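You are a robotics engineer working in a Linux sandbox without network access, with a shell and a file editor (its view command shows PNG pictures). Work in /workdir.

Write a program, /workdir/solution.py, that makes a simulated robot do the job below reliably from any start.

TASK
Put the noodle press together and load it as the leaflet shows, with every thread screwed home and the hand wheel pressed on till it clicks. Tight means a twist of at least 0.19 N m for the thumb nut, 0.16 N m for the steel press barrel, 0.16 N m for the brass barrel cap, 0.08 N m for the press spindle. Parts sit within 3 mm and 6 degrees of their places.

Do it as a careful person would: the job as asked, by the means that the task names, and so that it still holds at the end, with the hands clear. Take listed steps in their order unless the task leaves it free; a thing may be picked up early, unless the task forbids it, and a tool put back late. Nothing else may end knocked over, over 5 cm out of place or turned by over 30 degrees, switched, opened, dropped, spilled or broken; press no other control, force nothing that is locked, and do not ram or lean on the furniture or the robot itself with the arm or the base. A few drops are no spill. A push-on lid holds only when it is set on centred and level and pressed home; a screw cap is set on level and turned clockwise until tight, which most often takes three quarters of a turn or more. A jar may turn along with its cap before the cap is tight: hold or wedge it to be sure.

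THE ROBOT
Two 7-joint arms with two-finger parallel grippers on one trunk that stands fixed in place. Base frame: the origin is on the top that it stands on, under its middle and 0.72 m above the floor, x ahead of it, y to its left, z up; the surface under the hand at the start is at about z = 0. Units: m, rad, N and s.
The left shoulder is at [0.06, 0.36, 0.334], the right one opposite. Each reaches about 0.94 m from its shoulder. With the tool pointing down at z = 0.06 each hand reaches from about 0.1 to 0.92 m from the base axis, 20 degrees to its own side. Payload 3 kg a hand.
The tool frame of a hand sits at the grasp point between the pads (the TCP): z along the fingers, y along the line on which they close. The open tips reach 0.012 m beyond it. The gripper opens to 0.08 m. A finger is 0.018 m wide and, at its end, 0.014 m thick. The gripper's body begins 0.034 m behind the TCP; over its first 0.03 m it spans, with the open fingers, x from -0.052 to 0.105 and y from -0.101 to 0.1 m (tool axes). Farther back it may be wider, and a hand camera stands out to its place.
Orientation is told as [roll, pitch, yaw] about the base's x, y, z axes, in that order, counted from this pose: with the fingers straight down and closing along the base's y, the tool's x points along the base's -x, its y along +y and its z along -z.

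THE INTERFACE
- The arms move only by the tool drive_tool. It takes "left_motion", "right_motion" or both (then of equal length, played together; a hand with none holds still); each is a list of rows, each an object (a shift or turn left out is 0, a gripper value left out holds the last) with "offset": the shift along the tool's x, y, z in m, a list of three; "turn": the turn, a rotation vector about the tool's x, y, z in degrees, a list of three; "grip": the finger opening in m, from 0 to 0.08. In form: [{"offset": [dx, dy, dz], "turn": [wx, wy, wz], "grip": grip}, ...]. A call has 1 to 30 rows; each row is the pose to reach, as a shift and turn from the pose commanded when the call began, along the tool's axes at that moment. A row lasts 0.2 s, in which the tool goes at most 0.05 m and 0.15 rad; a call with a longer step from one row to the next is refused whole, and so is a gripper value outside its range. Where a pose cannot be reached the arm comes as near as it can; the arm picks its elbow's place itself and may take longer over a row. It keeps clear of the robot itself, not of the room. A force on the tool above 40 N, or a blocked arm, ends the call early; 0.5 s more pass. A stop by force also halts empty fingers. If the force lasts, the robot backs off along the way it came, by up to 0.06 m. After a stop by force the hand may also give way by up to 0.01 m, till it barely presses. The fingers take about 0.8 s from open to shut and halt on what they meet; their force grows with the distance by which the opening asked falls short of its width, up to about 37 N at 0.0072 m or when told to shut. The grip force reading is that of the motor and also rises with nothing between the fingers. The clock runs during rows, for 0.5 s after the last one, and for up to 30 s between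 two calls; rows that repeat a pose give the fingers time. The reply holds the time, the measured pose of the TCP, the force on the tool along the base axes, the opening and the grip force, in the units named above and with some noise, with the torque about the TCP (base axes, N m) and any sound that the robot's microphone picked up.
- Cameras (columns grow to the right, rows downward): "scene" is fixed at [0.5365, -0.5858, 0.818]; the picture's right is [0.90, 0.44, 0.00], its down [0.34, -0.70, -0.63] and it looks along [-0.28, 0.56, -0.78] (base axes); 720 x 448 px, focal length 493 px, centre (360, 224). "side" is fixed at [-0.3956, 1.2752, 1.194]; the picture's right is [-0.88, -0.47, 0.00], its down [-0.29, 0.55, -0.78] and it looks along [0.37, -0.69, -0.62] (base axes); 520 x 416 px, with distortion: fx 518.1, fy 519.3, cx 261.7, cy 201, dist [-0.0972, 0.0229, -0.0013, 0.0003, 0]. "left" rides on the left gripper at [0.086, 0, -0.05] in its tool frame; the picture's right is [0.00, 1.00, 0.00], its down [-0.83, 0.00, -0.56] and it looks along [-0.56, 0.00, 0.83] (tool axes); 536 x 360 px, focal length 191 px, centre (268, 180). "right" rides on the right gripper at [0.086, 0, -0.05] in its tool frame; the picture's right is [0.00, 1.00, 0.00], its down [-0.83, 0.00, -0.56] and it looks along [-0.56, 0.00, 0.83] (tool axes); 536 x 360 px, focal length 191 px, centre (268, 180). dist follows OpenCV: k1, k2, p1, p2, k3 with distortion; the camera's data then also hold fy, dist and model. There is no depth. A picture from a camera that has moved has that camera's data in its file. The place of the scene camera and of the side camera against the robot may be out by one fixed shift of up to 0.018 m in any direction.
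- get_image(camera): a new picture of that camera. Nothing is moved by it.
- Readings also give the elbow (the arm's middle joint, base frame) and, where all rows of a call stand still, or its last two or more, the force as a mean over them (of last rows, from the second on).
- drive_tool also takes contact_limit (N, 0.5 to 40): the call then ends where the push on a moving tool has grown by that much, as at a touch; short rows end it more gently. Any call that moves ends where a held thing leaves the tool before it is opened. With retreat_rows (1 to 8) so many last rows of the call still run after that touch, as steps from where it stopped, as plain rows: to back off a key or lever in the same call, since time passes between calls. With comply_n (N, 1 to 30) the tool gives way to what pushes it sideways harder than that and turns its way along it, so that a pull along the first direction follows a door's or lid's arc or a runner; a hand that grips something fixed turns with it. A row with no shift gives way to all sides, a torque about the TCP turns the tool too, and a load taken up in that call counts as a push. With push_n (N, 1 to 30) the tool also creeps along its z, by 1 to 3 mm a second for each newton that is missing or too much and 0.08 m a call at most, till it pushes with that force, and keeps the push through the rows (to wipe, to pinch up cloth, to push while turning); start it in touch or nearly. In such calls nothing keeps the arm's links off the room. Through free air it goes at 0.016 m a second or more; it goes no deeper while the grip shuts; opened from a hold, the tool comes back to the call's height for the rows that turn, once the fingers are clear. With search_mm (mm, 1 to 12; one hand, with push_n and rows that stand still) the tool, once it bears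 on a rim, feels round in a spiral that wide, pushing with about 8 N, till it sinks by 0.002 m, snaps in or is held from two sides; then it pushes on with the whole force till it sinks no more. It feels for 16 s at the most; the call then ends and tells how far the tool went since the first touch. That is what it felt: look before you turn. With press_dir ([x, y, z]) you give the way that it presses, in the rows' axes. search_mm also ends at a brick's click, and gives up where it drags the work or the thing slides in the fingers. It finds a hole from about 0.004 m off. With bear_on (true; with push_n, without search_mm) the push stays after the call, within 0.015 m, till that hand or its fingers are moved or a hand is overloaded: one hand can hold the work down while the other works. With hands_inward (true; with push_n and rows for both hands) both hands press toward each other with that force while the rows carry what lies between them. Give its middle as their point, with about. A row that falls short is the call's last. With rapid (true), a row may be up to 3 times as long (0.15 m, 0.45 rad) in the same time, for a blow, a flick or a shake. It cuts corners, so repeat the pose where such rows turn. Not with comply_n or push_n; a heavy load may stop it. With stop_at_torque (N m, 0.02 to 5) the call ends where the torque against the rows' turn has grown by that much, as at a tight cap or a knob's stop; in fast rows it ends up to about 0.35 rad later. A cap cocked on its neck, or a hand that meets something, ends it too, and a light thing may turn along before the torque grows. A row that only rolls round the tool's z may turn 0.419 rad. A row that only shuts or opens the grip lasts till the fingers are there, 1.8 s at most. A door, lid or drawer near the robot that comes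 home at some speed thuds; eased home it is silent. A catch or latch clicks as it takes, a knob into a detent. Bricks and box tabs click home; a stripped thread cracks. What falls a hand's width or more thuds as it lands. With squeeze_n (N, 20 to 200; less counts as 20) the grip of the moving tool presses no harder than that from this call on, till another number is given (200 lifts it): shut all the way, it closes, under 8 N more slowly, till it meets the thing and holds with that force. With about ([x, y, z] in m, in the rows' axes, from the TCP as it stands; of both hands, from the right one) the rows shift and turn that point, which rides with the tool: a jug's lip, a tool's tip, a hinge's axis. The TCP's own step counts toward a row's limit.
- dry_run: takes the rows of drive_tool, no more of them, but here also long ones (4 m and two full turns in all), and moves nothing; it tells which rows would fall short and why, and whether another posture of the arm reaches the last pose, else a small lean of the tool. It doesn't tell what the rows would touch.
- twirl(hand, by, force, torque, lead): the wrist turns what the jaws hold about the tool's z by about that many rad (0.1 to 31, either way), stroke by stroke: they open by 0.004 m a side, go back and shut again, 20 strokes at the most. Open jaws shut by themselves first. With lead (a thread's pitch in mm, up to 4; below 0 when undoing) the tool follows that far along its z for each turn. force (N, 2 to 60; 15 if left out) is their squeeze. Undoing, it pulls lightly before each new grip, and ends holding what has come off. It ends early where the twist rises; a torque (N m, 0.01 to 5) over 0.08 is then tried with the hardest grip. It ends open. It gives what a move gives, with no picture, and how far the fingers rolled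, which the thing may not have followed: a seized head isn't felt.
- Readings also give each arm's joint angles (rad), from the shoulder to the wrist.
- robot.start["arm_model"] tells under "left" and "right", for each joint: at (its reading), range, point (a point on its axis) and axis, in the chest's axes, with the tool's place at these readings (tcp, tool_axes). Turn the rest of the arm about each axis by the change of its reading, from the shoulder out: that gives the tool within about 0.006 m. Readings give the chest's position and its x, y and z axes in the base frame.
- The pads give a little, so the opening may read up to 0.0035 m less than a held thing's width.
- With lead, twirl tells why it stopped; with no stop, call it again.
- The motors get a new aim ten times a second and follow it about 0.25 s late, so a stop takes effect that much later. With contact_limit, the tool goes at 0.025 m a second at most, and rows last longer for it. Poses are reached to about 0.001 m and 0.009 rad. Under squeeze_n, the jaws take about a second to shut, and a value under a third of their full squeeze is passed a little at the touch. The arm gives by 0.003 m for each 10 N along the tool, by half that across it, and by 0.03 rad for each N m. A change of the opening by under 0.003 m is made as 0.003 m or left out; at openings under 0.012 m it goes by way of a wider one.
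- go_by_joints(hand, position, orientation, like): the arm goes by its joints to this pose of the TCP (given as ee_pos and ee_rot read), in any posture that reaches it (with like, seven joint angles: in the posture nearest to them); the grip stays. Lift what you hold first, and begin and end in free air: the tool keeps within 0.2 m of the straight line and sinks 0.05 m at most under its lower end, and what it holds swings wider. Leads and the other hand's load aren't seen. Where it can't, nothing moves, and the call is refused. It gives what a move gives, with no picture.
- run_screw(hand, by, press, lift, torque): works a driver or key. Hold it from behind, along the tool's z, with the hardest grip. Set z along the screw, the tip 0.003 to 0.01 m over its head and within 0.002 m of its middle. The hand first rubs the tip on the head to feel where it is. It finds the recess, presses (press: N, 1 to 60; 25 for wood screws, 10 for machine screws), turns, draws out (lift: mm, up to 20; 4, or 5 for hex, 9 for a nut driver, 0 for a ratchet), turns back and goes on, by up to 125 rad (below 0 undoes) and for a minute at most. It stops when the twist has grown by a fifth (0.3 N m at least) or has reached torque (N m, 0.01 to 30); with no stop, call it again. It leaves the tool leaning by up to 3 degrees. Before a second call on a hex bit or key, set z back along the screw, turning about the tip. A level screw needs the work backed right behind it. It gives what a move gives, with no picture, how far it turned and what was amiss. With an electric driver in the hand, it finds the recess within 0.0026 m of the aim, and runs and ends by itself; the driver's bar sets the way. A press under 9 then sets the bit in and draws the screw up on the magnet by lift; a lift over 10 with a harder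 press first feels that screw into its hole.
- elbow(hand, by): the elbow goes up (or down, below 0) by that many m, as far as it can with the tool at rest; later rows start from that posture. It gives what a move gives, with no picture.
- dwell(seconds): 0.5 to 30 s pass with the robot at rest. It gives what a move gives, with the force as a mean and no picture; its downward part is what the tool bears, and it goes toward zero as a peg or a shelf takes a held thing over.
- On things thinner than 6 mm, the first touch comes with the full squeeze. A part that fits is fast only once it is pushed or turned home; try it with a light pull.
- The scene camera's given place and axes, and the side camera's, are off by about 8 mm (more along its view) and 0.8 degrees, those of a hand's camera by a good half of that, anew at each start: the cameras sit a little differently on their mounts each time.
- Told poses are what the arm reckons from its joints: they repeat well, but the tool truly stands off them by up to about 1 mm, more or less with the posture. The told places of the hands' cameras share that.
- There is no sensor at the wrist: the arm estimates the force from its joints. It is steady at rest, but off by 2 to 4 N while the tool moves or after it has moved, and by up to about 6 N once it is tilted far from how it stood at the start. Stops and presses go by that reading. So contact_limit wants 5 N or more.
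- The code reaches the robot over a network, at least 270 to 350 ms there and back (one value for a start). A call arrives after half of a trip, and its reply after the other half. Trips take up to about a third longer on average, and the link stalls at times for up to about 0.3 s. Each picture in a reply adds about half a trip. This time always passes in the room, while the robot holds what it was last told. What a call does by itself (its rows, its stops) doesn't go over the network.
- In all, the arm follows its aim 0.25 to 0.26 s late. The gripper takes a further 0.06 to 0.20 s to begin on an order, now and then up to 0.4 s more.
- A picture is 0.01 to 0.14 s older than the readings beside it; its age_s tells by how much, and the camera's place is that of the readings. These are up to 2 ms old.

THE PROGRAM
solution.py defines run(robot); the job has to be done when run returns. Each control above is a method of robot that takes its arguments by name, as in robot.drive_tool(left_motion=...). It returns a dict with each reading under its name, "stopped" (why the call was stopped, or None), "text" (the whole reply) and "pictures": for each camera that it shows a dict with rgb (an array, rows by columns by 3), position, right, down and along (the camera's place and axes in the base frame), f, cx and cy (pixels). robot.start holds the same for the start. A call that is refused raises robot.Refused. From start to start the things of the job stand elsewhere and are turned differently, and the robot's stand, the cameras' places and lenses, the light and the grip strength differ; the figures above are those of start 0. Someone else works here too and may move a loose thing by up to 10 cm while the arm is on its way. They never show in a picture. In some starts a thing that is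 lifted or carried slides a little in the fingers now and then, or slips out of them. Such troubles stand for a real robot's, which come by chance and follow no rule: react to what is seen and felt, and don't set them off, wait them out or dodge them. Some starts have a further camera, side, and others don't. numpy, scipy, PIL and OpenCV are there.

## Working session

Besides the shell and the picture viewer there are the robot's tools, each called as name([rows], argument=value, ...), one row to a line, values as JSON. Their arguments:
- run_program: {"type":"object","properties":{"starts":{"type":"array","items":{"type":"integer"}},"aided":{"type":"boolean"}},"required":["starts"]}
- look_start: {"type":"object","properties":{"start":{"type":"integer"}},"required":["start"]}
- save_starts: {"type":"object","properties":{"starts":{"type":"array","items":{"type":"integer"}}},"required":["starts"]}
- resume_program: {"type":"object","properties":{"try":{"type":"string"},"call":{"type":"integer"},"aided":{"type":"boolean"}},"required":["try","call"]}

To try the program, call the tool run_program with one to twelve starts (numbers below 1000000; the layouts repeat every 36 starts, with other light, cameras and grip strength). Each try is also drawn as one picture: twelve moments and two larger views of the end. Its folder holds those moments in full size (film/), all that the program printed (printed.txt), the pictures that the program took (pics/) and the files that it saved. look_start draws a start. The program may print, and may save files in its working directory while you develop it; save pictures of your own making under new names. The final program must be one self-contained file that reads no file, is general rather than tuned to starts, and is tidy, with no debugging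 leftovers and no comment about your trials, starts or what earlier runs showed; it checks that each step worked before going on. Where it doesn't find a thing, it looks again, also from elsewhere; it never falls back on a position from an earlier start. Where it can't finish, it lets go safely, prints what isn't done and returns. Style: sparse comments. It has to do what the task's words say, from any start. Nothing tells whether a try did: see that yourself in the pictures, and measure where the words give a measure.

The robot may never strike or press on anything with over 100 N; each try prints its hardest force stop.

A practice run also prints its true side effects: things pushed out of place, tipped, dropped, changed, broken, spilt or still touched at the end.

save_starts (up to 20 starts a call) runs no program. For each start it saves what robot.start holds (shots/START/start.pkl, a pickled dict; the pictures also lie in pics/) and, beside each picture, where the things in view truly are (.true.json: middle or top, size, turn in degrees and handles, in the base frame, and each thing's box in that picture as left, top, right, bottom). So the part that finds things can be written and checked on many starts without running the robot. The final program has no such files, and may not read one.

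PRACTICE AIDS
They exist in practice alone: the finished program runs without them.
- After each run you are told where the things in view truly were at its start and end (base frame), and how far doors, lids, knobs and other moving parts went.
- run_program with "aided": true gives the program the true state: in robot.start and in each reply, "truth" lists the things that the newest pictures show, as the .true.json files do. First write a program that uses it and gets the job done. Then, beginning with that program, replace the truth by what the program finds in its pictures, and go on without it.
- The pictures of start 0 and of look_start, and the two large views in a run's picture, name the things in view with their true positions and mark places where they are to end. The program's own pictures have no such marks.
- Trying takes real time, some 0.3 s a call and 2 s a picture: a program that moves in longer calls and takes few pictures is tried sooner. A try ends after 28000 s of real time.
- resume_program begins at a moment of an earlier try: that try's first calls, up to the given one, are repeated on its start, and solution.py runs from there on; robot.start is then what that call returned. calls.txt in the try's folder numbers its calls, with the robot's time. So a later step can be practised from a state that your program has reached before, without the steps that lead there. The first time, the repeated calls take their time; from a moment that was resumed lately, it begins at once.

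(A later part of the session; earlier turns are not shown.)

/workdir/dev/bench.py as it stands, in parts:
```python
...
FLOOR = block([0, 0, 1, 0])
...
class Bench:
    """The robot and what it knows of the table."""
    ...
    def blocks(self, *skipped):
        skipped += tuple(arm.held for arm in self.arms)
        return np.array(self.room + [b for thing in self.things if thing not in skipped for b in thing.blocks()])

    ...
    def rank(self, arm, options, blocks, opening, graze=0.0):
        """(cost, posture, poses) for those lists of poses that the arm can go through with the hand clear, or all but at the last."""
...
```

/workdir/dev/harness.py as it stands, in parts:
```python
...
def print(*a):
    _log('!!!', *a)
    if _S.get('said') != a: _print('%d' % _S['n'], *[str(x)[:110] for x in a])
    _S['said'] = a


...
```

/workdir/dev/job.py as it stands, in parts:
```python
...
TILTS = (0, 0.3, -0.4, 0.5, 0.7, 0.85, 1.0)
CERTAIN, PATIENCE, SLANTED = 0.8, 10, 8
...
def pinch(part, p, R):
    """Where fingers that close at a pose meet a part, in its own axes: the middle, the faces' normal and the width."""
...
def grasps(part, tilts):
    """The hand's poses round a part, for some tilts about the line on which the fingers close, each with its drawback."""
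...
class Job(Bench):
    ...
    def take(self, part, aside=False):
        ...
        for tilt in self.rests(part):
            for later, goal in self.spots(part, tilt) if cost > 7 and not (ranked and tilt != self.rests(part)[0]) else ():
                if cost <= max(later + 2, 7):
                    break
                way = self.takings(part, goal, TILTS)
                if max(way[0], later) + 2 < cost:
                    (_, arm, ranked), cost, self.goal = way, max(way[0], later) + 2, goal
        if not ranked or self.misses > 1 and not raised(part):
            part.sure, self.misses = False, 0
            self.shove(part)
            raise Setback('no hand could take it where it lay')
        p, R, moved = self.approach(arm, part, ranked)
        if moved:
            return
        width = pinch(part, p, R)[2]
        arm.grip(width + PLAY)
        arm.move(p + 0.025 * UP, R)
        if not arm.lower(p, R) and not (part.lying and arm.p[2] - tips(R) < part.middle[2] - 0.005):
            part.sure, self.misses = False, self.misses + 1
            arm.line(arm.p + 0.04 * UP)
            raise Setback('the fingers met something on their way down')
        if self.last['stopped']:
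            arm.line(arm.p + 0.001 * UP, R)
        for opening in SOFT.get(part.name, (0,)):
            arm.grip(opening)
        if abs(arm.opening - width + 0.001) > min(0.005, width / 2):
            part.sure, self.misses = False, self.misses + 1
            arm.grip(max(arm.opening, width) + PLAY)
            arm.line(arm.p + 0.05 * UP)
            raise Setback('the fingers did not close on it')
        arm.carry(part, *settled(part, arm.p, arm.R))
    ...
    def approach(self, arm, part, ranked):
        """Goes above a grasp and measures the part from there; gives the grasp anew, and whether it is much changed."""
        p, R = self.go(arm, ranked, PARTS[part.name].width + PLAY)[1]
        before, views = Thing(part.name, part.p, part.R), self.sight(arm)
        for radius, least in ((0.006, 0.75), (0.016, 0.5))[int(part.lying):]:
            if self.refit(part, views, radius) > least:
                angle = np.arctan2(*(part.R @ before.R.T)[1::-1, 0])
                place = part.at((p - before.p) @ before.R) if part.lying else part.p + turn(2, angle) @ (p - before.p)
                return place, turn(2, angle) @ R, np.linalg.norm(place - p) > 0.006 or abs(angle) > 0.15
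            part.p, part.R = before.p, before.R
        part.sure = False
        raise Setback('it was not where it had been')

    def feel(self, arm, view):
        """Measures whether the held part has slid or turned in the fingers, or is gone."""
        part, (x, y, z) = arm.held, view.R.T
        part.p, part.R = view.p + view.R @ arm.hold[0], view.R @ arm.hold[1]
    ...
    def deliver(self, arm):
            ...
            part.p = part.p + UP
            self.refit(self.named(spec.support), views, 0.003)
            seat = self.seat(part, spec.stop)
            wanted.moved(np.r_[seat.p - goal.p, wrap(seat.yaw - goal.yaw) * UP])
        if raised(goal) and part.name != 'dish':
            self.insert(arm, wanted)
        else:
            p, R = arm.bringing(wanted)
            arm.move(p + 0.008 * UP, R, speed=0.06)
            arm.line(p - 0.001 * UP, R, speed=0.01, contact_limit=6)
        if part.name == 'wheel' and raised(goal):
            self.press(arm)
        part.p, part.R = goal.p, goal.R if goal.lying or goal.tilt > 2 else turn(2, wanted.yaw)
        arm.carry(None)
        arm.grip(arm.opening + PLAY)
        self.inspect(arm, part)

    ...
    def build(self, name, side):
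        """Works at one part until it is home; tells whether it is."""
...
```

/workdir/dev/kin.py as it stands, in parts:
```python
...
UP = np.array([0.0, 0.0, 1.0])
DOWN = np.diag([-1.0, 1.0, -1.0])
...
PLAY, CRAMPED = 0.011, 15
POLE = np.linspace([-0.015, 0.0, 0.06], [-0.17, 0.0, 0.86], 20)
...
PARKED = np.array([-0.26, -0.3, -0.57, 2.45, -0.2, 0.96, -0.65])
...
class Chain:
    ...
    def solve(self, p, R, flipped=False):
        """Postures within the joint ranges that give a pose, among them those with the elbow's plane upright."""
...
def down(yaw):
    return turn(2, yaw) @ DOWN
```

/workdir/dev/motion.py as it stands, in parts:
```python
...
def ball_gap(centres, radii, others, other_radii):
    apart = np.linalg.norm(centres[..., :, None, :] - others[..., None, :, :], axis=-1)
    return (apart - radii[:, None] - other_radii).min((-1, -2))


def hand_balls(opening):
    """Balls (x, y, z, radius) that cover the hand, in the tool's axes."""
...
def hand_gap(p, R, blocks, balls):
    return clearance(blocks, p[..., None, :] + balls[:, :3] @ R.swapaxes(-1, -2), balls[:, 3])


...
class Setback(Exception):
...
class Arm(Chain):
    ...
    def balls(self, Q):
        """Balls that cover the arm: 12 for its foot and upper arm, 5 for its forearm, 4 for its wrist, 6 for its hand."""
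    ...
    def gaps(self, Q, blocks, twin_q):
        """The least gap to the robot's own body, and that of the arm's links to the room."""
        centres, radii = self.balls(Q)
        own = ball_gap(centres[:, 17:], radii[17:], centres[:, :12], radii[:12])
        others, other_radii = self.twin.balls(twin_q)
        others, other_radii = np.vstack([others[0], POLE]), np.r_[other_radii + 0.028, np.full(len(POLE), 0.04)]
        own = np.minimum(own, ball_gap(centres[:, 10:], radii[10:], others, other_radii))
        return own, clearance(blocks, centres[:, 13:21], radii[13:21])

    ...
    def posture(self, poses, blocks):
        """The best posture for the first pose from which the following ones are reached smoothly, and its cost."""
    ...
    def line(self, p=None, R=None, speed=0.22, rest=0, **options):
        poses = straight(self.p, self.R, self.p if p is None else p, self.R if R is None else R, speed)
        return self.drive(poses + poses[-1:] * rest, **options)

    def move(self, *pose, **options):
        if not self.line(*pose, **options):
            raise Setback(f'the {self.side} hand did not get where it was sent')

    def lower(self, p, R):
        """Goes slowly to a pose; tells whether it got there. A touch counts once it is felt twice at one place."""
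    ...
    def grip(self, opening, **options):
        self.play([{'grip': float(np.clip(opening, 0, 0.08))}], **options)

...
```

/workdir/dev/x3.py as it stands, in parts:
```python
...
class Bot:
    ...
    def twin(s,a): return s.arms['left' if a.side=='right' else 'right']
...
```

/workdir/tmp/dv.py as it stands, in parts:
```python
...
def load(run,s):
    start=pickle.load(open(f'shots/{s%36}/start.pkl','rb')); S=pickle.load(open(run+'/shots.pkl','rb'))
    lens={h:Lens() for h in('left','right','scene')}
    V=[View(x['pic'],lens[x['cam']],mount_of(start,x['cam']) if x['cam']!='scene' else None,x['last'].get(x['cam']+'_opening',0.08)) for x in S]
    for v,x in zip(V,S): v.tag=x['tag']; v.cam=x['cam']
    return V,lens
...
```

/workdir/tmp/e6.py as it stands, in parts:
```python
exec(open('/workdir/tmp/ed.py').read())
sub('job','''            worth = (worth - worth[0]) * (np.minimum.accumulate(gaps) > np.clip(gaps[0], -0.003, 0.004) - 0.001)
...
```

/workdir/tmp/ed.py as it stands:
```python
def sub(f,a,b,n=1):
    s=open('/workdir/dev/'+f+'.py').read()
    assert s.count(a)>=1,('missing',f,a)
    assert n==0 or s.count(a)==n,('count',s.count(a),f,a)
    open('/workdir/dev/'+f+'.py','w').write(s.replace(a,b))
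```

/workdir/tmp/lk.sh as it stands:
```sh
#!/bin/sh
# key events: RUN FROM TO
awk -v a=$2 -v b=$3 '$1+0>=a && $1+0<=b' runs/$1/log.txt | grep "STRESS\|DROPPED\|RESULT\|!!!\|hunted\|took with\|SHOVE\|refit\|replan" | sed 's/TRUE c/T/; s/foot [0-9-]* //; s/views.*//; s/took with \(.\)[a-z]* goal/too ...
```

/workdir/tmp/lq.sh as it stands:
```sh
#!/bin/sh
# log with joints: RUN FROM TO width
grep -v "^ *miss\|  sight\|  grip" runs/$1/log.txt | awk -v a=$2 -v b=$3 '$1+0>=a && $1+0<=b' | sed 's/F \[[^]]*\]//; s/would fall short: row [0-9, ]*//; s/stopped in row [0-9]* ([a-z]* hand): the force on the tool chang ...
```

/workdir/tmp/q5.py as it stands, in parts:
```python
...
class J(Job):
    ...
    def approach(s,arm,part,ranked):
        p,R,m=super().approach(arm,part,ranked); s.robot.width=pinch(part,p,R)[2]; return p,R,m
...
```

```bash
cd /workdir; cat dev/kin.py; cat tmp/q10.py; cat tmp/st.py; tmp/lq.sh 031_start56 478 487 260; grep -n "^ 485" runs/031_start56/log.txt | cut -c1-300
```

```text
from collections import namedtuple
from contextlib import suppress
from copy import copy
from functools import cached_property
from itertools import combinations, islice, product

import cv2
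import numpy as np
from scipy.spatial.transform import Rotation

UP = np.array([0.0, 0.0, 1.0])
DOWN = np.diag([-1.0, 1.0, -1.0])
MIRROR = np.diag([1.0, -1.0, 1.0])
UPPER, FORE, CRANK, WRIST, HAND = 0.316, 0.384, 0.0825, 0.088, 0.207
PLAY, CRAMPED = 0.011, 15
POLE = np.linspace([-0.015, 0.0, 0.06], [-0.17, 0.0, 0.86], 20)
FOOT = np.array([[0, 0, -0.29, 0.078], [0, 0, -0.21, 0.066], [0, 0, -0.14, 0.06], [0, 0, -0.07, 0.06],
                 *([x, y, -0.315, 0.055] for x in (-0.04, -0.1) for y in (-0.042, 0.042))])
PARKED = np.array([-0.26, -0.3, -0.57, 2.45, -0.2, 0.96, -0.65])
RESTS = np.array([[-0.25, 0, 2.36, 0, 1.03], [-0.25, 0, 2.0, 0, 1.39]])


def turn(axis, angle):
    """Rotation matrices about x (0), y (1) or z (2) for an array of angles."""
    angle = np.asarray(angle, float)
    out = np.zeros(angle.shape + (3, 3))
    i, j = (axis + 1) % 3, (axis + 2) % 3
    out[..., axis, axis] = 1
    out[..., i, i] = out[..., j, j] = np.cos(angle)
    out[..., j, i] = np.sin(angle)
    out[..., i, j] = -np.sin(angle)
    return out


class Chain:
    def __init__(self, side, start):
        model = start['arm_model'][side]
        self.flip = MIRROR if side == 'left' else np.eye(3)
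        self.shoulder = np.array(start['chest position']) + model['point'][0]
        self.low, self.high = np.array(model['range']).T

    def frames(self, q):
        q = np.atleast_2d(q)
        upper = turn(2, q[:, 0]) @ turn(1, q[:, 1]) @ turn(2, q[:, 2])
        elbow = upper @ [CRANK, 0, UPPER]
        fore = upper @ turn(1, q[:, 3])
        wrist = elbow + fore @ [-CRANK, 0, FORE]
        roll = fore @ turn(2, q[:, 4])
        head = roll @ turn(1, q[:, 5])
        tool = head @ turn(2, q[:, 6])
        tcp = wrist + head @ [-WRIST, 0, HAND]
        return upper, elbow, fore, wrist, roll, head, tool, tcp

    def postures(self, p, R, q7, flipped):
        """The upper arm's axes and the last four joints that give a pose, for those values of the last that can."""
        head = R @ turn(2, -q7)
        wrist = p - head @ [-WRIST, 0, HAND]
        a, b = np.hypot(UPPER, CRANK), np.hypot(FORE, CRANK)
        bend = ((wrist ** 2).sum(1) - a * a - b * b) / (2 * a * b)
        q4 = np.arctan2(CRANK, UPPER) + np.arctan2(CRANK, FORE) + np.arccos(np.clip(bend, -1, 1))
        v = turn(1, -q4) @ [CRANK, 0, UPPER] + [-CRANK, 0, FORE]
        seen = np.einsum('nji,nj->ni', head, wrist)
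        sine = -seen[:, 1] / v[:, 0]
        ok = (abs(bend) < 1) & (abs(sine) < 1)
        head, q4, q7, v, seen, sine = (x[ok] for x in (head, q4, q7, v, seen, sine))
        q5 = wrap(np.pi - np.arcsin(sine)) if flipped else np.arcsin(sine)
        q6 = wrap(np.arctan2(v[:, 0] * np.cos(q5), v[:, 2]) - np.arctan2(seen[:, 0], seen[:, 2]) - 1.3) + 1.3
        return head @ turn(1, -q6) @ turn(2, -q5) @ turn(1, -q4), np.stack([q4, q5, q6, q7], 1)

    def solve(self, p, R, flipped=False):
        """Postures within the joint ranges that give a pose, among them those with the elbow's plane upright."""
        p, R = self.flip @ (p - self.shoulder), self.flip @ R @ self.flip
        u, last = self.postures(p, R, np.arange(self.low[6], self.high[6], 0.05), flipped)
        tip, q7 = u[:, 2, 1], last[:, 3]
        i = np.flatnonzero((tip[:-1] * tip[1:] < 0) & (np.diff(q7) < 0.06))
        upright = self.postures(p, R, q7[i] + 0.05 * tip[i] / (tip[i] - tip[i + 1]), flipped)
        u, last = (np.concatenate(x) for x in zip((u, last), upright))
        out = np.concatenate([np.c_[np.arctan2(s * u[:, 1, 2], s * u[:, 0, 2]), s * np.arccos(np.clip(u[:, 2, 2], -1, 1)),
                                    np.arctan2(s * u[:, 2, 1], -s * u[:, 2, 0]), last] for s in (1, -1)])
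        return out[((out > self.low) & (out < self.high)).all(1)]


def wrap(angle):
    return (angle + np.pi) % (2 * np.pi) - np.pi


def down(yaw):
    return turn(2, yaw) @ DOWN
# replay the planner from logged states
import sys
src=open('/workdir/tmp/q7.py').read(); exec(src[:src.index("if __name__=='__main__':\n  ims")])
import re
ims=[]; PATIENCE=3
for run,n,name in eval(sys.argv[1]):
    S=pickle.load(open(f'runs/{run}/states.pkl','rb')); s=int(run.split('start')[1])
    r=M(pickle.load(open(f'shots/{s%36}/start.pkl','rb'))); job=J(r); job.notes=[]; job.pics=0
    for arm in job.arms: arm.line(np.r_[min(arm.p[0],0.58) if arm.p[2]>0.29 else arm.p[0],arm.p[1],max(arm.p[2],0.37)])
    for arm in sorted(job.arms,key=lambda arm:-arm.outward*arm.p[1]): job.park(arm)
    job.room=[x for x in S if x['tag']=='explore'][0]['room']; job.active=job.arms[1]
    job.things=[Thing(*t) for t in [x for x in S if x['n']<=n][-1]['things']]
    line=[l for l in open(f'runs/{run}/log.txt') if re.match(r' *%d .*hunted'%n,l)][0]
    m=re.search(r'p\[(.*?)\] yaw (\S+) tilt (\S+)',line); p=np.array(m[1].split(),float)/1000; yaw,tilt=np.radians([float(m[2]),float(m[3])])
    part=Thing(name,p,turn(2,yaw+np.pi*(np.cos(tilt)<-1e-3))@turn(1,tilt))
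    job.done=[x for x in job.things if x.name==name]; job.things.append(part)
    job.seat=lambda part,h,job=job: Thing(part.name,job.named('base').at([job.side*SPAN,0,{'base':0,'bridge':0.074,'barrel':0.086,'cap':0.14}[PARTS[part.name].support]+h]),turn(2,job.named('base').yaw))
    ims.append(plot(job,part)); t0=time.process_time()
    print=lambda *a,**k: job.notes.append('['+' '.join(map(str,a))[-22:]+']')
    ok=job.build(name,-1 if name in('leg','nut') else 0)
    builtins.print(run,n,name,'OK' if ok else 'BAD','cpu %.0f'%(time.process_time()-t0),' '.join(job.notes)[:200],flush=True)
while len(ims)%3: ims.append(ims[0]*0)
Image.fromarray(np.vstack([np.hstack(ims[i:i+3]) for i in range(0,len(ims),3)])).save(sys.argv[2] if len(sys.argv)>2 else 'tmp/a.png')
exec(open('/workdir/tmp/dv.py').read())
TN={v:k for k,v in NAMES.items()}
class Run:
    def __init__(s,name):
        s.dir='runs/'+name; s.S=pickle.load(open(s.dir+'/states.pkl','rb'))
        s.pics=sorted([f[:-4] for f in os.listdir(s.dir+'/pics') if f.endswith('.png') and not f.startswith('000')],key=lambda f:int(f.split('_')[0]))
    def pic(s,n):
        f=s.dir+'/pics/'+s.pics[n]; d=json.load(open(f+'.json')); d={k:np.array(v) if isinstance(v,list) else v for k,v in d.items()}
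        d['rgb']=np.array(Image.open(f+'.png').convert('RGB')); return d
    def views(s,st):
        out=[]; lenses={}
        for n,side,op in st['views']:
            a=st['arms'][side]; l=lenses.setdefault(side,Lens()); l.error=a['error'].copy(); l.grey=a['grey']
            v=View(s.pic(n),l,a['mount'],op); v.n=n; v.side=side; v.open=op; out.append(v)
        return out
    def things(s,st): return [Thing(*t) for t in st['things']]
    def true(s,st,name,near):
        c=[x for x in st['seen'] if x['name']==TN[name]]
        return min(c,key=lambda x:np.linalg.norm(np.array(x['centre'])-near)) if c else None
 478 1267.2 feel 1.06 moved [ 0. -0. -0.] [ 0. -0.  0.] die p[ 106.7 -176.9   44.4] yaw -0.1 tilt 0.1 TRUE c[ 106. -178.   49.] foot 45 yaw -34.0 tilt 0 view 99
 478 1267.2 took with left goal die p[ 220.  -138.3    0. ] yaw 0.0 tilt 0.0 TRUE c[ 106. -178.   49.] hold [-4.4  0.  16. ]
 478 1267.2 DELIVER left
 480 1267.2    travel l [ 173.6 -150.6   52.9] [  2.  -6. -94.]  open 42.5 39N q[ 1.1  0.5  0.2  2.3 -0.4  0.3  0. ]  
 481 1273.2    travel l [ 219.6 -138.4   82. ] [  0.  18. 150.]  open 42.5 39N q[ 0.9  0.4  0.3  2.3 -1.1  0.3 -1.5]  
 482 1278.0    travel l [ 220.7 -138.9   56.1] [ -0.  17. 150.]  open 42.5 39N q[ 0.9  0.5  0.3  2.3 -1.2  0.3 -1.4]  
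 484 1280.6 feel 1.01 moved [ 0. -0. -0.] [-0. -0.  0.] die p[ 219.2 -137.7   39. ] yaw 119.8 tilt 0.1 TRUE c[ 221. -139.   44.] foot 40 yaw 86.0 tilt 0 view 100
 485 1280.6    deliver l [ 220.1 -139.    34.6] [ -1.  17. 150.]  open 42.5 39N qstopped in row 4 (left hand): the force on the tool passed its limit at 60 N (the readings are from after the stop)
 485 1282.7 !!! die: the left hand did not get where it was sent
 485 1282.7 DELIVER left
 487 1282.7    travel l [ 220.  -139.4   59.2] [ -1.  17. 150.]  open 42.5 39N q[ 0.9  0.5  0.3  2.3 -1.1  0.3 -1.4]  
609: 485 1280.6    deliver l [ 220.1 -139.    34.6] [ -1.  17. 150.] F [-1.5  1.  -0.3] open 42.5 39N q   stopped in row 4 (left hand): the force on the tool passed its limit at 60 N (the readings are from after the stop); the commanded pose is now the measured one
611: 485 1282.7 !!! die: the left hand did not get where it was sent
612: 485 1282.7 DELIVER left
```

```bash
cd /workdir; ls -la --time-style=full-iso runs/031_*/film.png | awk '{print $7,$9}'; tmp/lk.sh 031_start56 486 625 | grep -i "barrel" | cut -c1-150; cat > tmp/b1.py <<'E'
import pickle,re,glob,sys
src=''.join(open(f'/workdir/dev/{n}.py').read() for n in 'kin motion vision shapes find bench job'.split()); exec(src)
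class Rb:
    start=pickle.load(open('shots/0/start.pkl','rb'))
b=Bench(Rb()); A={a.side[0]:a for a in b.arms}
def detail(arm,q):
    c,r=arm.balls(q); c=c[0]
    o,orr=arm.twin.balls(PARKED); o=o[0]
    res={}
    def md(I,C,Rr):
        d=np.linalg.norm(c[I][:,None]-C[None],axis=-1)-r[I][:,None]-Rr[None]; i,j=np.unravel_index(d.argmin(),d.shape); return '%4.0f(%d,%d)'%(d.min()*1000,I[i],j)
    return 'own',md(np.arange(17,27),c[:12],r[:12]),'twin',md(np.arange(10,27),o,orr+0.028),'pole',md(np.arange(10,27),POLE,np.full(20,0.04))
def show(s,p,e,q=None):
    arm=A[s]; p=np.array(p)/1000; R=Rotation.from_euler('xyz',e,degrees=True).as_matrix()@DOWN
    Q=arm.solve(p,R)
    if q is not None: qq=Q[np.linalg.norm(Q-q,axis=1).argmin()]; print(s,p,e,np.round(qq,1),*detail(arm,qq))
    g=arm.gaps(Q,[],PARKED)[0]; qq=Q[g.argmax()]; print('   best',np.round(qq,1),*detail(arm,qq))
show('l',[70.4,215.5,51.2],[0,40,-93],[0.4,-0.1,1.1,3,0,0.8,-0.1])
show('l',[71.1,215.1,69.4],[-32,25,-148],[0.4,-0.1,1.1,3,0,0.8,-1.1])
show('l',[127.2,59.6,47.1],[0,0,-150],[-0.4,-0.2,2,2.9,.9,.2,-1.9])
show('l',[106.8,-178.4,33.7],[0,-23,-90],[1.4,.5,0,2.4,-.4,-.2,.2])
show('l',[220.1,-139,34.6],[-1,17,150],[.9,.5,.3,2.3,-1.1,.3,-1.4])
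for s in 'rl':
  arm=A[s]
  for yaw in range(0,360,15):
    R=down(np.radians(yaw)); p=np.array([.1325,-.2477,.0265]); q,c=arm.posture([(p+.05*UP,R),(p,R)],[])
    if q is not None:
        q2,_=arm.posture([(p,R)],[]); print(s,yaw,'%.1f'%c,np.round(q2,1),*detail(arm,q2))
E
OMP_NUM_THREADS=1 python3 tmp/b1.py; grep -c "robot's body" runs/02[5-9]*/log.txt runs/03*/log.txt | grep -v ":0"
```

```text
00:00:00.000000000 runs/031_start41/film.png
00:00:00.000000000 runs/031_start54/film.png
00:00:00.000000000 runs/031_start55/film.png
00:00:00.000000000 runs/031_start56/film.png
00:00:00.000000000 runs/031_start57/film.png
00:00:00.000000000 runs/031_start59/film.png
00:00:00.000000000 runs/031_start60/film.png
00:00:00.000000000 runs/031_start67/film.png
590  refit 0.11 barrel p[313.1 -92. 0.5] yaw 0.0 tilt 0.0 T[238. -54. 32.] yaw -75.0 tilt 0
590  refit 0.15 barrel p[302.6 -85.3 0.1] yaw 0.0 tilt 0.0 T[238. -54. 32.] yaw -75.0 tilt 0
590  !!! barrel: it was not where it had been
614  hunted barrel p[238.5 -54.6 0. ] yaw 0.0 tilt 0.0 T[238. -54. 32.] yaw -75.0 tilt 0
621  refit 1.18 barrel p[238.7 -54.6 0.1] yaw 0.0 tilt 0.0 T[238. -54. 32.] yaw -75.0 tilt 0
l [0.0704 0.2155 0.0512] [0, 40, -93] [ 0.4  0.1  1.   3.  -0.3  0.8  0.2] own   25(24,1) twin  228(19,8) pole   36(19,4)
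   best [ 0.9  0.1  0.6  3.  -0.2  0.8  0.1] own   25(24,1) twin  228(19,8) pole   36(19,4)
l [0.0711 0.2151 0.0694] [-32, 25, -148] [ 0.4 -0.1  1.2  3.   0.1  0.8 -0.9] own   38(26,0) twin  223(19,8) pole   41(19,4)
   best [-0.2  0.3  1.5  3.  -0.6  1.  -0.5] own   38(26,0) twin  223(19,8) pole   41(19,4)
l [0.1272 0.0596 0.0471] [0, 0, -150] [-0.6 -0.3  2.3  2.9  1.2  0.3 -2.1] own   47(18,8) twin  220(19,8) pole   43(17,4)
   best [-2.6 -0.2 -2.6  2.9 -1.   0.1 -0.5] own  113(17,9) twin  220(19,8) pole   80(22,1)
l [ 0.1068 -0.1784  0.0337] [0, -23, -90] [ 1.4  0.6 -0.   2.4 -0.4 -0.2  0.2] own  266(17,1) twin   49(26,5) pole   66(17,2)
   best [ 1.7  0.6 -0.4  2.3 -1.2 -0.3  1.1] own  299(19,11) twin   49(26,5) pole   66(12,11)
l [ 0.2201 -0.139   0.0346] [-1, 17, 150] [ 0.9  0.5  0.3  2.3 -1.2  0.3 -1.3] own  312(17,10) twin   66(21,0) pole  144(19,4)
   best [ 1.7  0.5 -0.4  2.4 -0.2  0.1 -2.1] own  273(17,9) twin   66(21,0) pole   69(12,11)
runs/025_start13/log.txt:1
runs/025_start18/log.txt:6
runs/025_start3/log.txt:5
runs/025_start34/log.txt:1
runs/027_start52/log.txt:62
runs/027_start70/log.txt:1
runs/028_start46/log.txt:8
runs/029_start48/log.txt:1
runs/029_start49/log.txt:9
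runs/029_start50/log.txt:101
runs/030_start41/log.txt:4
runs/031_start55/log.txt:409
runs/031_start56/log.txt:126
runs/031_start60/log.txt:1
```

```bash
cd /workdir; cat > tmp/b2.py <<'E'
exec(open('tmp/b1.py').read().split("show('l',[70.4")[0])
rows=[]
for f in sorted(glob.glob('runs/02[5-9]*/log.txt')+glob.glob('runs/03*/log.txt')):
    q={}
    for l in open(f):
        m=re.match(r' *(\d+) +\S+ +(\w+) ([lr]) \[(.*?)\] \[(.*?)\] F .*?N ?(?:q \[(.*?)\])?(.*)',l)
        if not m: continue
        s=m[3]; p=np.array(m[4].split(),float)/1000; e=np.array(m[5].split(),float)
        if m[6]: q[s]=np.array(m[6].split(),float)
        bad="robot's body" in l
        if s not in q or not (bad or p[0]<0.2 and p[2]<0.12) or (m[2]=='grip' and not bad): continue
        arm=A[s]; R=Rotation.from_euler('xyz',e,degrees=True).as_matrix()@DOWN; Q=arm.solve(p,R)
        if not len(Q): continue
        qq=Q[np.linalg.norm((Q-q[s])[:,:6],axis=1).argmin()]
        c,r=arm.balls(qq); c=c[0]; o,orr=arm.twin.balls(PARKED); o=o[0]
        def md(I,C,Rr):
            d=np.linalg.norm(c[I][:,None]-C[None],axis=-1)-r[I][:,None]-Rr[None]; i,j=np.unravel_index(d.argmin(),d.shape); return round(d.min()*1000),int(I[i]),int(j)
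        rows.append((bad,f[5:-8],m[1],m[2],s,np.round(p*1000),e,md(np.arange(17,27),c[:12],r[:12]),md(np.arange(10,27),o,orr+0.028),md(np.arange(10,27),POLE,np.full(20,0.04))))
print('BAD'); [print(*x[1:]) for x in rows if x[0]]
for k,n in ((7,'own'),(8,'twin'),(9,'pole')):
    print('GOOD',n); seen=set()
    for x in sorted([x for x in rows if not x[0]],key=lambda x:x[k][0]):
        key=(x[1],int(x[2])//15)
        if key not in seen and len(seen)<9: seen.add(key); print(*x[1:])
E
OMP_NUM_THREADS=1 python3 tmp/b2.py; cat tmp/q7.py | head -n 12; sed -n 1,200p tmp/q5.py
```

```text
BAD
027_start52 152 travel l [  49. -122.  272.] [ -0.   0. -89.] (259, 17, 9) (41, 22, 8) (53, 24, 6)
027_start52 220 roll l [  41. -176.   99.] [ 1. 29. 62.] (246, 17, 8) (33, 24, 2) (41, 21, 2)
027_start52 228 travel l [  45. -177.   97.] [ 5. 26. 74.] (246, 17, 8) (19, 24, 2) (55, 21, 2)
027_start70 511 roll r [ 172. -262.   67.] [-4. 48. -5.] (35, 25, 0) (393, 18, 8) (235, 26, 0)
028_start46 2180 travel l [ 38. -93. 228.] [  -7.   -1. -149.] (220, 17, 9) (16, 21, 8) (7, 23, 6)
028_start46 2197 travel l [ 35. -96. 246.] [ -1.  -6. 154.] (224, 17, 9) (23, 21, 8) (62, 17, 9)
029_start49 245 roll l [143. 245.  68.] [ -39.   32. -116.] (40, 26, 0) (288, 19, 8) (172, 23, 2)
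029_start49 811 travel l [240. 241. 104.] [  -0.   55. -128.] (50, 23, 1) (252, 19, 8) (97, 19, 4)
029_start49 820 travel l [239. 240. 103.] [  -0.   55. -128.] (50, 23, 1) (251, 19, 8) (95, 19, 4)
030_start41 308 travel l [ -70. -121.  313.] [ -1.  25. -29.] (283, 18, 9) (40, 19, 11) (22, 21, 7)
030_start41 337 roll r [ 164. -263.   68.] [-43.  25. -20.] (41, 25, 0) (314, 18, 8) (182, 18, 4)
030_start41 1202 fasten r [ 314. -401.  214.] [  0.  -0. -15.] (47, 17, 8) (268, 12, 11) (-20, 12, 10)
030_start41 1203 fasten r [ 314. -401.  214.] [  0.  -0. -15.] (47, 17, 8) (268, 12, 11) (-20, 12, 10)
031_start56 438 take l [ 107. -178.   38.] [ -0. -23. -90.] (266, 17, 2) (50, 26, 5) (67, 17, 2)
031_start56 439 take l [ 107. -178.   34.] [ -0. -23. -90.] (266, 17, 1) (49, 26, 5) (66, 17, 2)
031_start56 440 take l [ 107. -178.   34.] [ -0. -23. -90.] (266, 17, 1) (49, 26, 5) (66, 17, 2)
031_start56 545 take l [127.  60.  47.] [  -0.   -0. -150.] (47, 18, 8) (220, 19, 8) (43, 17, 4)
031_start56 827 roll l [ 71. 215.  69.] [ -32.   25. -148.] (38, 26, 0) (223, 19, 8) (41, 19, 4)
031_start56 833 take l [ 70. 216.  51.] [  0.  40. -93.] (25, 24, 1) (228, 19, 8) (36, 19, 4)
031_start60 468 roll l [ 89. 231.  68.] [ 32.  39. -30.] (36, 25, 0) (230, 19, 8) (82, 23, 0)
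GOOD own
028_start38 1644 roll r [ 188. -486.  120.] [  0.  28. -60.] (14, 18, 9) (523, 10, 8) (273, 10, 8)
031_start56 537 travel l [128.  58.  90.] [   0.    0. -150.] (22, 18, 8) (215, 19, 8) (65, 17, 5)
031_start60 475 take l [ 91. 231.  19.] [ -0.  49. -75.] (26, 24, 1) (247, 19, 8) (92, 19, 2)
027_start70 513 roll r [ 171. -263.   66.] [34. 37. 48.] (28, 24, 1) (396, 18, 8) (229, 23, 1)
031_start56 541 roll l [126.  59.  65.] [  -0.   -0. -150.] (28, 18, 8) (217, 19, 8) (62, 17, 5)
031_start56 826 travel l [ 71. 215.  70.] [  0.  40. -93.] (31, 24, 1) (223, 19, 8) (38, 19, 4)
030_start41 344 take r [ 163. -265.   17.] [-0. 49. 45.] (33, 24, 1) (336, 18, 8) (167, 23, 0)
031_start41 884 take r [ 158. -461.   18.] [  0.  48. -60.] (33, 24, 1) (503, 10, 8) (302, 10, 8)
027_start52 275 roll r [ -23. -196.   74.] [ -1.  27. 148.] (34, 26, 7) (336, 21, 7) (46, 21, 2)
GOOD twin
029_start48 674 travel l [ 45. -97.  68.] [ -0. -23.  90.] (302, 17, 8) (-24, 19, 8) (44, 25, 0)
029_start48 679 shove l [153. -96.  69.] [  0. -23.  90.] (315, 17, 8) (-5, 19, 8) (90, 21, 1)
029_start51 294 travel l [  62. -155.   89.] [   0.   -0. -105.] (278, 17, 8) (0, 19, 8) (64, 23, 2)
028_start46 1336 inspect l [181. -94.  79.] [ -0. -28.  90.] (336, 17, 11) (1, 19, 8) (113, 21, 1)
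028_start46 1446 inspect l [181. -94.  80.] [ -0. -28.  90.] (336, 17, 11) (1, 19, 8) (113, 21, 1)
030_start41 1126 inspect l [ 175. -143.   76.] [ 10.   0. -45.] (315, 17, 10) (1, 19, 8) (94, 24, 1)
028_start46 1153 inspect l [181. -93.  81.] [  0. -28.  90.] (335, 17, 11) (2, 19, 8) (112, 21, 1)
028_start46 1393 inspect l [181. -94.  80.] [ -0. -27.  90.] (334, 17, 11) (3, 19, 8) (94, 12, 12)
030_start41 1118 travel l [ 178. -141.   81.] [ 10.   0. -45.] (314, 17, 10) (3, 19, 8) (97, 24, 1)
GOOD pole
028_start46 682 take r [199.  20.  18.] [ -0. -23.  30.] (120, 18, 9) (165, 23, 0) (-19, 12, 10)
029_start50 291 shove r [150. -30.  16.] [   0.   -0. -165.] (157, 17, 2) (190, 21, 5) (-3, 18, 3)
027_start45 660 take r [108.  69.  27.] [   0.    0. -120.] (221, 18, 8) (97, 19, 8) (0, 18, 4)
027_start45 655 travel r [105.  67.  77.] [  -0.   -0. -120.] (203, 18, 8) (90, 19, 8) (1, 18, 5)
027_start70 759 take l [161. -44.  15.] [  0.  -0. -60.] (170, 18, 8) (134, 19, 8) (12, 13, 10)
027_start42 1021 take r [ 128. -136.   19.] [  0.  26. 140.] (74, 23, 5) (237, 19, 8) (13, 18, 3)
029_start50 634 travel l [ 32. -69.  96.] [ -0.   0. 120.] (181, 17, 8) (90, 19, 8) (14, 22, 3)
027_start58 737 sight r [ 81. 143.  65.] [ 0. -0. 18.] (241, 18, 8) (14, 19, 8) (16, 18, 5)
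029_start51 338 roll l [ 74. -87.  94.] [-0.  1. 87.] (201, 17, 8) (69, 24, 1) (16, 21, 2)
import sys
src=open('/workdir/tmp/q6.py').read(); exec(src[:src.index("if __name__")])
from PIL import Image
def plot(job,part,extra=()):
    im=np.full((330,400,3),255,np.uint8); c=part.middle[:2]
    px=lambda P: np.round(np.c_[200-(P[:,1]-c[1])*900,165-(P[:,0]-c[0])*900]).astype(np.int32)
    g=np.dstack(np.meshgrid(c[0]+(165-np.arange(330))/900,c[1]+(200-np.arange(400))/900,indexing='ij'))
    for z,col in ((0.002,215),(0.03,170),(0.08,120)):
        P=np.dstack([g,0*g[...,0]+z]).reshape(-1,1,3)
        im[(clearance(job.blocks(part),P,0)<0).reshape(330,400)]=col
    for a in job.arms:
        cs,rs=a.balls(PARKED)
# planner feasibility on known worlds, no vision
import os,sys,time,pickle; os.chdir('/workdir')
for f in ('kin','motion','vision','shapes','find','bench','job'): exec(open(f'dev/{f}.py').read())
exec(open('tmp/mock.py').read())
class M(Mock):
    width=0; calls=0
    def drive_tool(s,left_motion=None,right_motion=None,**k):
        r=super().drive_tool(left_motion,right_motion,**k); h='left' if left_motion else 'right'; rows=left_motion or right_motion
        s.calls+=1
        if 'grip' in rows[-1]: r[h+'_opening']=max(rows[-1]['grip'],s.width-0.001)
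        if 'push_n' in k: r['text']='heard: snap'
        return r
    def twirl(s,**k):
        s.r['t']+=40; return dict(s.r,stopped='torque asked for')
adjust=lambda *a,**k: None
class J(Job):
    def look(s,arm): s.pics+=1; return None
    def refit(s,*a,**k): return 1.0
    def feel(s,arm,view): return 1.0
    def hunt(s,part): part.sure=True
    def inspect(s,arm,part):
        spec,seated=PARTS[part.name],raised(part)
        arm.line(arm.p-0.03*arm.R[:,2],speed=0.08); arm.line(arm.p+0.025*UP,grip=0.08 if part.name!='dish' else 0.03); s.sight(arm)
        if seated: part.p=s.seat(part,spec.home).p; part.R=turn(2,part.yaw)
        else: s.notes.append('relay %s %.0f'%(part.name,np.degrees(part.tilt)))
    def approach(s,arm,part,ranked):
        p,R,m=super().approach(arm,part,ranked); s.robot.width=pinch(part,p,R)[2]; return p,R,m
    def take(s,part,**k):
        super().take(part,**k); s.notes.append(s.active.side[0]); 
    def shove(s,part):
        p=part.p.copy(); super().shove(part); s.notes.append("shoved %.0f"%(1000*np.linalg.norm(part.p-p)))
    def takings(s,*a):
        r=super().takings(*a); s.lastcost=r[0]; return r
np.set_printoptions(precision=3,suppress=True,linewidth=200)
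if len(sys.argv)>2:
    _tr=Arm.travel
    def tr(a,goal,blocks,then=(),grip=None):
        r=_tr(a,goal,blocks,then,grip)
        if not r:
            hs=(0,0.025,0.05,0.08,0.11,0.15,0.2,0.25)
            builtins.print('NOWAY',a.side,'from',a.p,a.R[:,2],a.q,'to',a.poses(goal)[0][0],a.poses(goal)[1][0][:,2],goal,'routes',len(list(a.routes(goal,blocks))),'lifts',[[round(a.sweep_gap(q,q,blocks)*1000) for _,q in a.lifted(x,*(y[0] for y in a.poses(x)))] for x in (a.q,goal)])
        return r
    Arm.travel=tr
    _mv=Arm.move
    def mv(a,*p,**k):
        p0=a.p
        try: _mv(a,*p,**k)
        except Setback:
            import traceback; builtins.print('SHORT',a.side,p0,'->',p[0],a.R[:,2],a.q,traceback.extract_stack()[-2].name); raise
    Arm.move=mv
import builtins; PATIENCE=1
for s in eval(sys.argv[1]):
    r=M(pickle.load(open(f'shots/{s%36}/start.pkl','rb'))); job=J(r); job.notes=[]; job.pics=0
    print=lambda *a,**k: job.notes.append('['+' '.join(map(str,a))+']')
    t0=time.process_time()
    for arm in job.arms: arm.line(np.r_[min(arm.p[0],0.58) if arm.p[2]>0.29 else arm.p[0],arm.p[1],max(arm.p[2],0.37)])
    for arm in sorted(job.arms,key=lambda arm:-arm.outward*arm.p[1]): job.park(arm)
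    W,job.room=pickle.load(open(f'tmp/world{s}.pkl','rb')); job.things=[Thing(*x) for x in W]; job.active=job.arms[1]
    ok=True; job.prepare(); job.notes+=['untuned '+a.side for a in job.arms if not a.lens.tuned]
    for step in STEPS:
        if not job.build(*step): ok=False; job.notes.append('FAILED '+step[0]); break
    job.finish()
    builtins.print(s,s%36,'OK' if ok else 'BAD','cpu %.0f sim %.0f calls %d pics %d'%(time.process_time()-t0,r.r['t'],r.calls,job.pics),' '.join(job.notes),flush=True)
```

```bash
cd /workdir; cat > tmp/e31.py <<'E'
exec(open('/workdir/tmp/ed.py').read())
sub('motion', """        others, other_radii = self.twin.balls(twin_q)
""", """        own = np.minimum(own, ball_gap(centres[:, 21:], radii[21:], centres[:, :2], radii[:2] + 0.021))
        others, other_radii = self.twin.balls(twin_q)
""")
sub('job', """        p, R, moved = self.approach(arm, part, ranked)
        if moved:
            return
        width = pinch(part, p, R)[2]
        arm.grip(width + PLAY)
        arm.move(p + 0.025 * UP, R)
""", """        self.misses += 1
        p, R, moved = self.approach(arm, part, ranked)
        if moved:
            self.misses -= 1
            return
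        width = pinch(part, p, R)[2]
        arm.grip(width + PLAY)
        arm.move(p + 0.025 * UP, R)
""")
sub('job', """            part.sure, self.misses = False, self.misses + 1
            arm.line(arm.p + 0.04 * UP)
""", """            part.sure = False
            arm.line(arm.p + 0.04 * UP)
""")
sub('job', """            part.sure, self.misses = False, self.misses + 1
            arm.grip(max(arm.opening, width) + PLAY)
            arm.line(arm.p + 0.05 * UP)
            raise Setback('the fingers did not close on it')
""", """            part.sure = False
            arm.grip(max(arm.opening, width) + PLAY)
            arm.line(arm.p + 0.05 * UP)
            raise Setback('the fingers did not close on it')
        self.misses = 0
""")
sub('job', """        part.sure = False
        raise Setback('it was not where it had been')""", """        part.sure, self.misses = False, 0
        raise Setback('it was not where it had been')""")
sub('job', """            arm.move(p + 0.008 * UP, R, speed=0.06)
            arm.line(p - 0.001 * UP""", """            if not arm.lower(p + 0.008 * UP, R) and arm.p[2] > p[2] + 0.012:
                arm.line(arm.p + 0.03 * UP)
                raise Setback('something is in the way where it is to go')
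            arm.line(p - 0.001 * UP""")
E
python3 tmp/e31.py; export OMP_NUM_THREADS=1; python3 - <<'E'
import pickle,numpy as np
for s in range(36,72):
    W,room=pickle.load(open(f'/workdir/tmp/world{s}.pkl','rb'))
    n=[(x[0],int(1000*min(np.hypot(x[1][0]-.06,x[1][1]-y) for y in(-.36,.36)))) for x in W if x[0] not in('leaflet',)]
    n=[x for x in n if x[1]<165]
    if n: print(s,n)
E
(timeout 200 python3 tmp/q10.py "[('031_start55',580,'piston')]" > tmp/m1.txt 2>&1 &) ; timeout 170 python3 tmp/q5.py "[56]" ; cat tmp/m1.txt
```

```text
36 [('dough', 156)]
38 [('dish', 164), ('barrel', 135)]
39 [('cap', 155), ('nut', 140)]
41 [('cap', 140), ('nut', 150)]
42 [('ring', 154)]
43 [('ring', 153)]
48 [('barrel', 143)]
49 [('nut', 141), ('wheel', 141)]
55 [('spindle', 150)]
56 [('spindle', 144)]
60 [('die', 132)]
61 [('ring', 146), ('spindle', 160)]
63 [('dish', 141), ('dough', 154)]
65 [('nut', 162), ('wheel', 152)]
67 [('ring', 139), ('die', 146)]
68 [('cap', 150)]
70 [('ring', 139)]
56 20 OK cpu 134 sim 1350 calls 510 pics 144 l l l l r l l relay die 0 l l l l l l shoved 20 [spindle: no hand could take it where it lay] l relay spindle 80 r r relay wheel 0 r
031_start55 580 piston OK cpu 5 l
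```

```bash
cd /workdir; export OMP_NUM_THREADS=1; cat > tmp/q11.py <<'E'
s=open('/workdir/tmp/q10.py').read()
s=s.replace("    ok=job.build(","""    def detail(arm,q):
        c,r=arm.balls(q); c=c[0]; o,orr=arm.twin.balls(PARKED); o=o[0]
        def md(I,C,Rr):
            d=np.linalg.norm(c[I][:,None]-C[None],axis=-1)-r[I][:,None]-Rr[None]; i,j=np.unravel_index(d.argmin(),d.shape); return '%4.0f(%d,%d)'%(d.min()*1000,I[i],j)
        return 'own',md(np.arange(17,27),c[:12],r[:12]),'twin',md(np.arange(10,27),o,orr+0.028),'pole',md(np.arange(10,27),POLE,np.full(20,0.04))
    def rep(arm,ranked,n=5):
        for c,q,poses in sorted(ranked,key=lambda x:x[0])[:n]:
            q2=arm.posture(poses[1:2],[])[0]; builtins.print('  ',arm.side,'%.1f'%c,poses[1][0],poses[-1][0]-poses[1][0],poses[1][1][:,2],q2,*detail(arm,q2))
    _go=job.go; cnt=[0]
    def go(arm,ranked,least=None,needed=True):
        builtins.print('go',least,len(ranked)); rep(arm,ranked,3)
        if least and np.linalg.norm(part.p[:2]-p[:2])<0.01:
            job.shunned+=[(arm,*x[2][-1]) for x in ranked[:8]]; arm.failures+=2; raise Setback('refused')
        return _go(arm,ranked,least,needed)
    job.go=go; PATIENCE=6
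    ok=job.build(""")
exec(s)
E
(timeout 250 python3 tmp/q5.py "[55,60]" > tmp/m2.txt 2>&1 &); timeout 120 python3 tmp/q11.py "[('031_start55',580,'piston')]"; cat tmp/m2.txt
```

```text
go 0.027 1
   left 7.2 [ 0.133 -0.248  0.029] [0. 0. 0.] [-0.209 -0.209 -0.955] [ 1.033  0.705  0.383  2.065  0.056  0.255 -1.098] own  342(17,11) twin    9(25,0) pole  125(16,4)
go 0.027 1
   left 13.2 [ 0.133 -0.248  0.029] [0. 0. 0.] [-0.209 -0.209 -0.955] [ 1.033  0.705  0.383  2.065  0.056  0.255 -1.098] own  342(17,11) twin    9(25,0) pole  125(16,4)
go 0 0
go 0 0
go 0 0
go 0 0
go 0 0
go 0 0
go 0 0
go 0 0
go 0 0
go 0 0
go 0 0
go 0 0
go 0 0
go 0 0
go 0 0
go 0 0
go 0 0
go 0 0
go 0 0
go 0 0
go 0 0
go 0 0
go 0 0
go 0 0
go 0 0
go 0 0
go 0 0
go 0 0
go 0 0
go 0 0
go 0 0
go 0 0
go 0 0
go 0 0
go 0 0
go 0 0
go 0 0
go 0 0
go 0 0
go 0 0
go 0 0
go 0 0
go 0 0
go 0 0
go 0 0
go 0 0
go 0 0
go 0 0
go 0 0
go 0 0
go 0 0
go 0 0
go 0 0
go 0 0
go 0 0
go 0 0
go 0 0
go 0 0
go 0 0
go 0 0
go 0 0
go 0 0
go 0 0
go 0 0
go 0 0
go 0 0
go 0.027 1
   left 19.2 [ 0.133 -0.248  0.029] [0. 0. 0.] [-0.209 -0.209 -0.955] [ 1.033  0.705  0.383  2.065  0.056  0.255 -1.098] own  342(17,11) twin    9(25,0) pole  125(16,4)
go 0.027 1
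   left 25.2 [ 0.133 -0.248  0.029] [0. 0. 0.] [-0.209 -0.209 -0.955] [ 1.033  0.705  0.383  2.065  0.056  0.255 -1.098] own  342(17,11) twin    9(25,0) pole  125(16,4)
go 0 0
go 0 0
go 0 0
go 0 0
go 0 0
go 0 0
go 0 0
go 0 0
go 0 0
go 0 0
go 0 0
go 0 0
go 0 0
go 0 0
go 0 0
go 0 0
go 0 0
go 0 0
go 0 0
go 0 0
go 0 0
go 0 0
go 0 0
go 0 0
go 0 0
go 0 0
go 0 0
go 0 0
go 0 0
go 0 0
go 0 0
go 0 0
go 0 0
go 0 0
go 0 0
go 0 0
go 0 0
go 0 0
go 0 0
go 0 0
go 0 0
go 0 0
go 0 0
go 0 0
go 0 0
go 0 0
go 0 0
go 0 0
go 0 0
go 0 0
go 0 0
go 0 0
go 0 0
go 0 0
go 0 0
go 0 0
go 0 0
go 0 0
go 0 0
go 0 0
go 0 0
go 0 0
go 0 0
go 0 0
go 0 0
go 0 0
go 0.027 1
   left 31.2 [ 0.133 -0.248  0.029] [0. 0. 0.] [-0.209 -0.209 -0.955] [ 1.033  0.705  0.383  2.065  0.056  0.255 -1.098] own  342(17,11) twin    9(25,0) pole  125(16,4)
031_start55 580 piston BAD cpu 45 [piston: refused] [piston: refused] shoved 0 [d take it where it lay] [piston: refused] [piston: refused] shoved 0 [d take it where it lay] [piston: refused]
```

```bash
cd /workdir; export OMP_NUM_THREADS=1; cat > tmp/q12.py <<'E'
s=open('/workdir/tmp/q10.py').read()
s=s.replace("    ok=job.build(","""    def detail(arm,q):
        c,r=arm.balls(q); c=c[0]; o,orr=arm.twin.balls(PARKED); o=o[0]
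        def md(I,C,Rr):
            d=np.linalg.norm(c[I][:,None]-C[None],axis=-1)-r[I][:,None]-Rr[None]; i,j=np.unravel_index(d.argmin(),d.shape); return '%4.0f(%d,%d)'%(d.min()*1000,I[i],j)
        return 'own',md(np.arange(17,27),c[:12],r[:12]),'twin',md(np.arange(10,27),o,orr+0.028),'pole',md(np.arange(10,27),POLE,np.full(20,0.04))
    builtins.print([(t.name,np.round(t.p[:2]*1000)) for t in job.things if np.linalg.norm(t.p-p)<0.2])
    B=job.blocks(part)
    for arm in job.arms:
      for pp,R,d in grasps(part,TILTS):
        q,c=arm.posture([(pp+0.05*UP,R),(pp,R)],[])
        if q is not None:
            g=hand_gap(pp,R,B,hand_balls(0.027)); g2=hand_gap(pp,R,[FLOOR],hand_balls(0.027)[hand_balls(0.027)[:,2]<-0.03])
            builtins.print(arm.side,'%.1f'%c,R[:,2],'d %.1f'%d,'gap %.0f floor %.0f'%(g*1000,g2*1000),*detail(arm,arm.posture([(pp,R)],[])[0]),len(job.rank(arm,[[(pp+0.05*UP,R),(pp,R)]],B,0.027,0.003)))
    ok=0 and job.build(""")
exec(s)
E
timeout 120 python3 tmp/q12.py "[('031_start55',580,'piston')]"; cat tmp/m2.txt
```

```text
[('cap', array([ 174., -185.])), ('piston', array([ 132., -248.]))]
left 3.2 [-0.275 -0.275 -0.921] d 0.6 gap -5 floor 21 own  339(17,11) twin   10(25,0) pole  128(17,3) 0
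left 2.4 [-0.195 -0.337 -0.921] d 0.6 gap -5 floor 21 own  335(17,11) twin   16(26,0) pole  109(17,2) 0
left 3.5 [-0.101 -0.376 -0.921] d 0.6 gap -5 floor 21 own  332(17,11) twin    6(26,0) pole   93(17,2) 0
left 3.4 [-0.595 -0.595 -0.54 ] d 1.5 gap -16 floor 10 own  292(18,0) twin   12(26,0) pole  130(17,1) 0
left 3.3 [-0.421 -0.729 -0.54 ] d 1.5 gap -16 floor 10 own  263(18,5) twin   14(24,1) pole   81(17,1) 0
right 3.6 [-0.651 -0.376 -0.66 ] d 1.3 gap -5 floor 21 own   29(24,1) twin  310(18,8) pole  150(23,0) 0
right 3.7 [-0.531 -0.531 -0.66 ] d 1.3 gap -5 floor 21 own   27(24,1) twin  296(18,8) pole  135(23,0) 0
right 3.6 [-0.376 -0.651 -0.66 ] d 1.3 gap -5 floor 21 own   27(24,1) twin  292(18,8) pole  115(18,3) 0
right 3.7 [-0.194 -0.726 -0.66 ] d 1.3 gap -5 floor 21 own   28(24,1) twin  267(19,8) pole   99(18,3) 0
right 3.0 [-0.729 -0.421 -0.54 ] d 1.5 gap -16 floor 10 own   30(25,0) twin  308(18,8) pole  151(23,0) 0
right 1.7 [-0.595 -0.595 -0.54 ] d 1.5 gap -16 floor 10 own   40(25,0) twin  285(18,8) pole  134(23,0) 0
right 1.5 [-0.421 -0.729 -0.54 ] d 1.5 gap -16 floor 10 own   42(24,1) twin  274(18,8) pole  110(18,3) 0
right 2.2 [-0.218 -0.813 -0.54 ] d 1.5 gap -16 floor 10 own   36(26,0) twin  261(19,8) pole   82(18,3) 0
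031_start55 580 piston BAD cpu 0 
```

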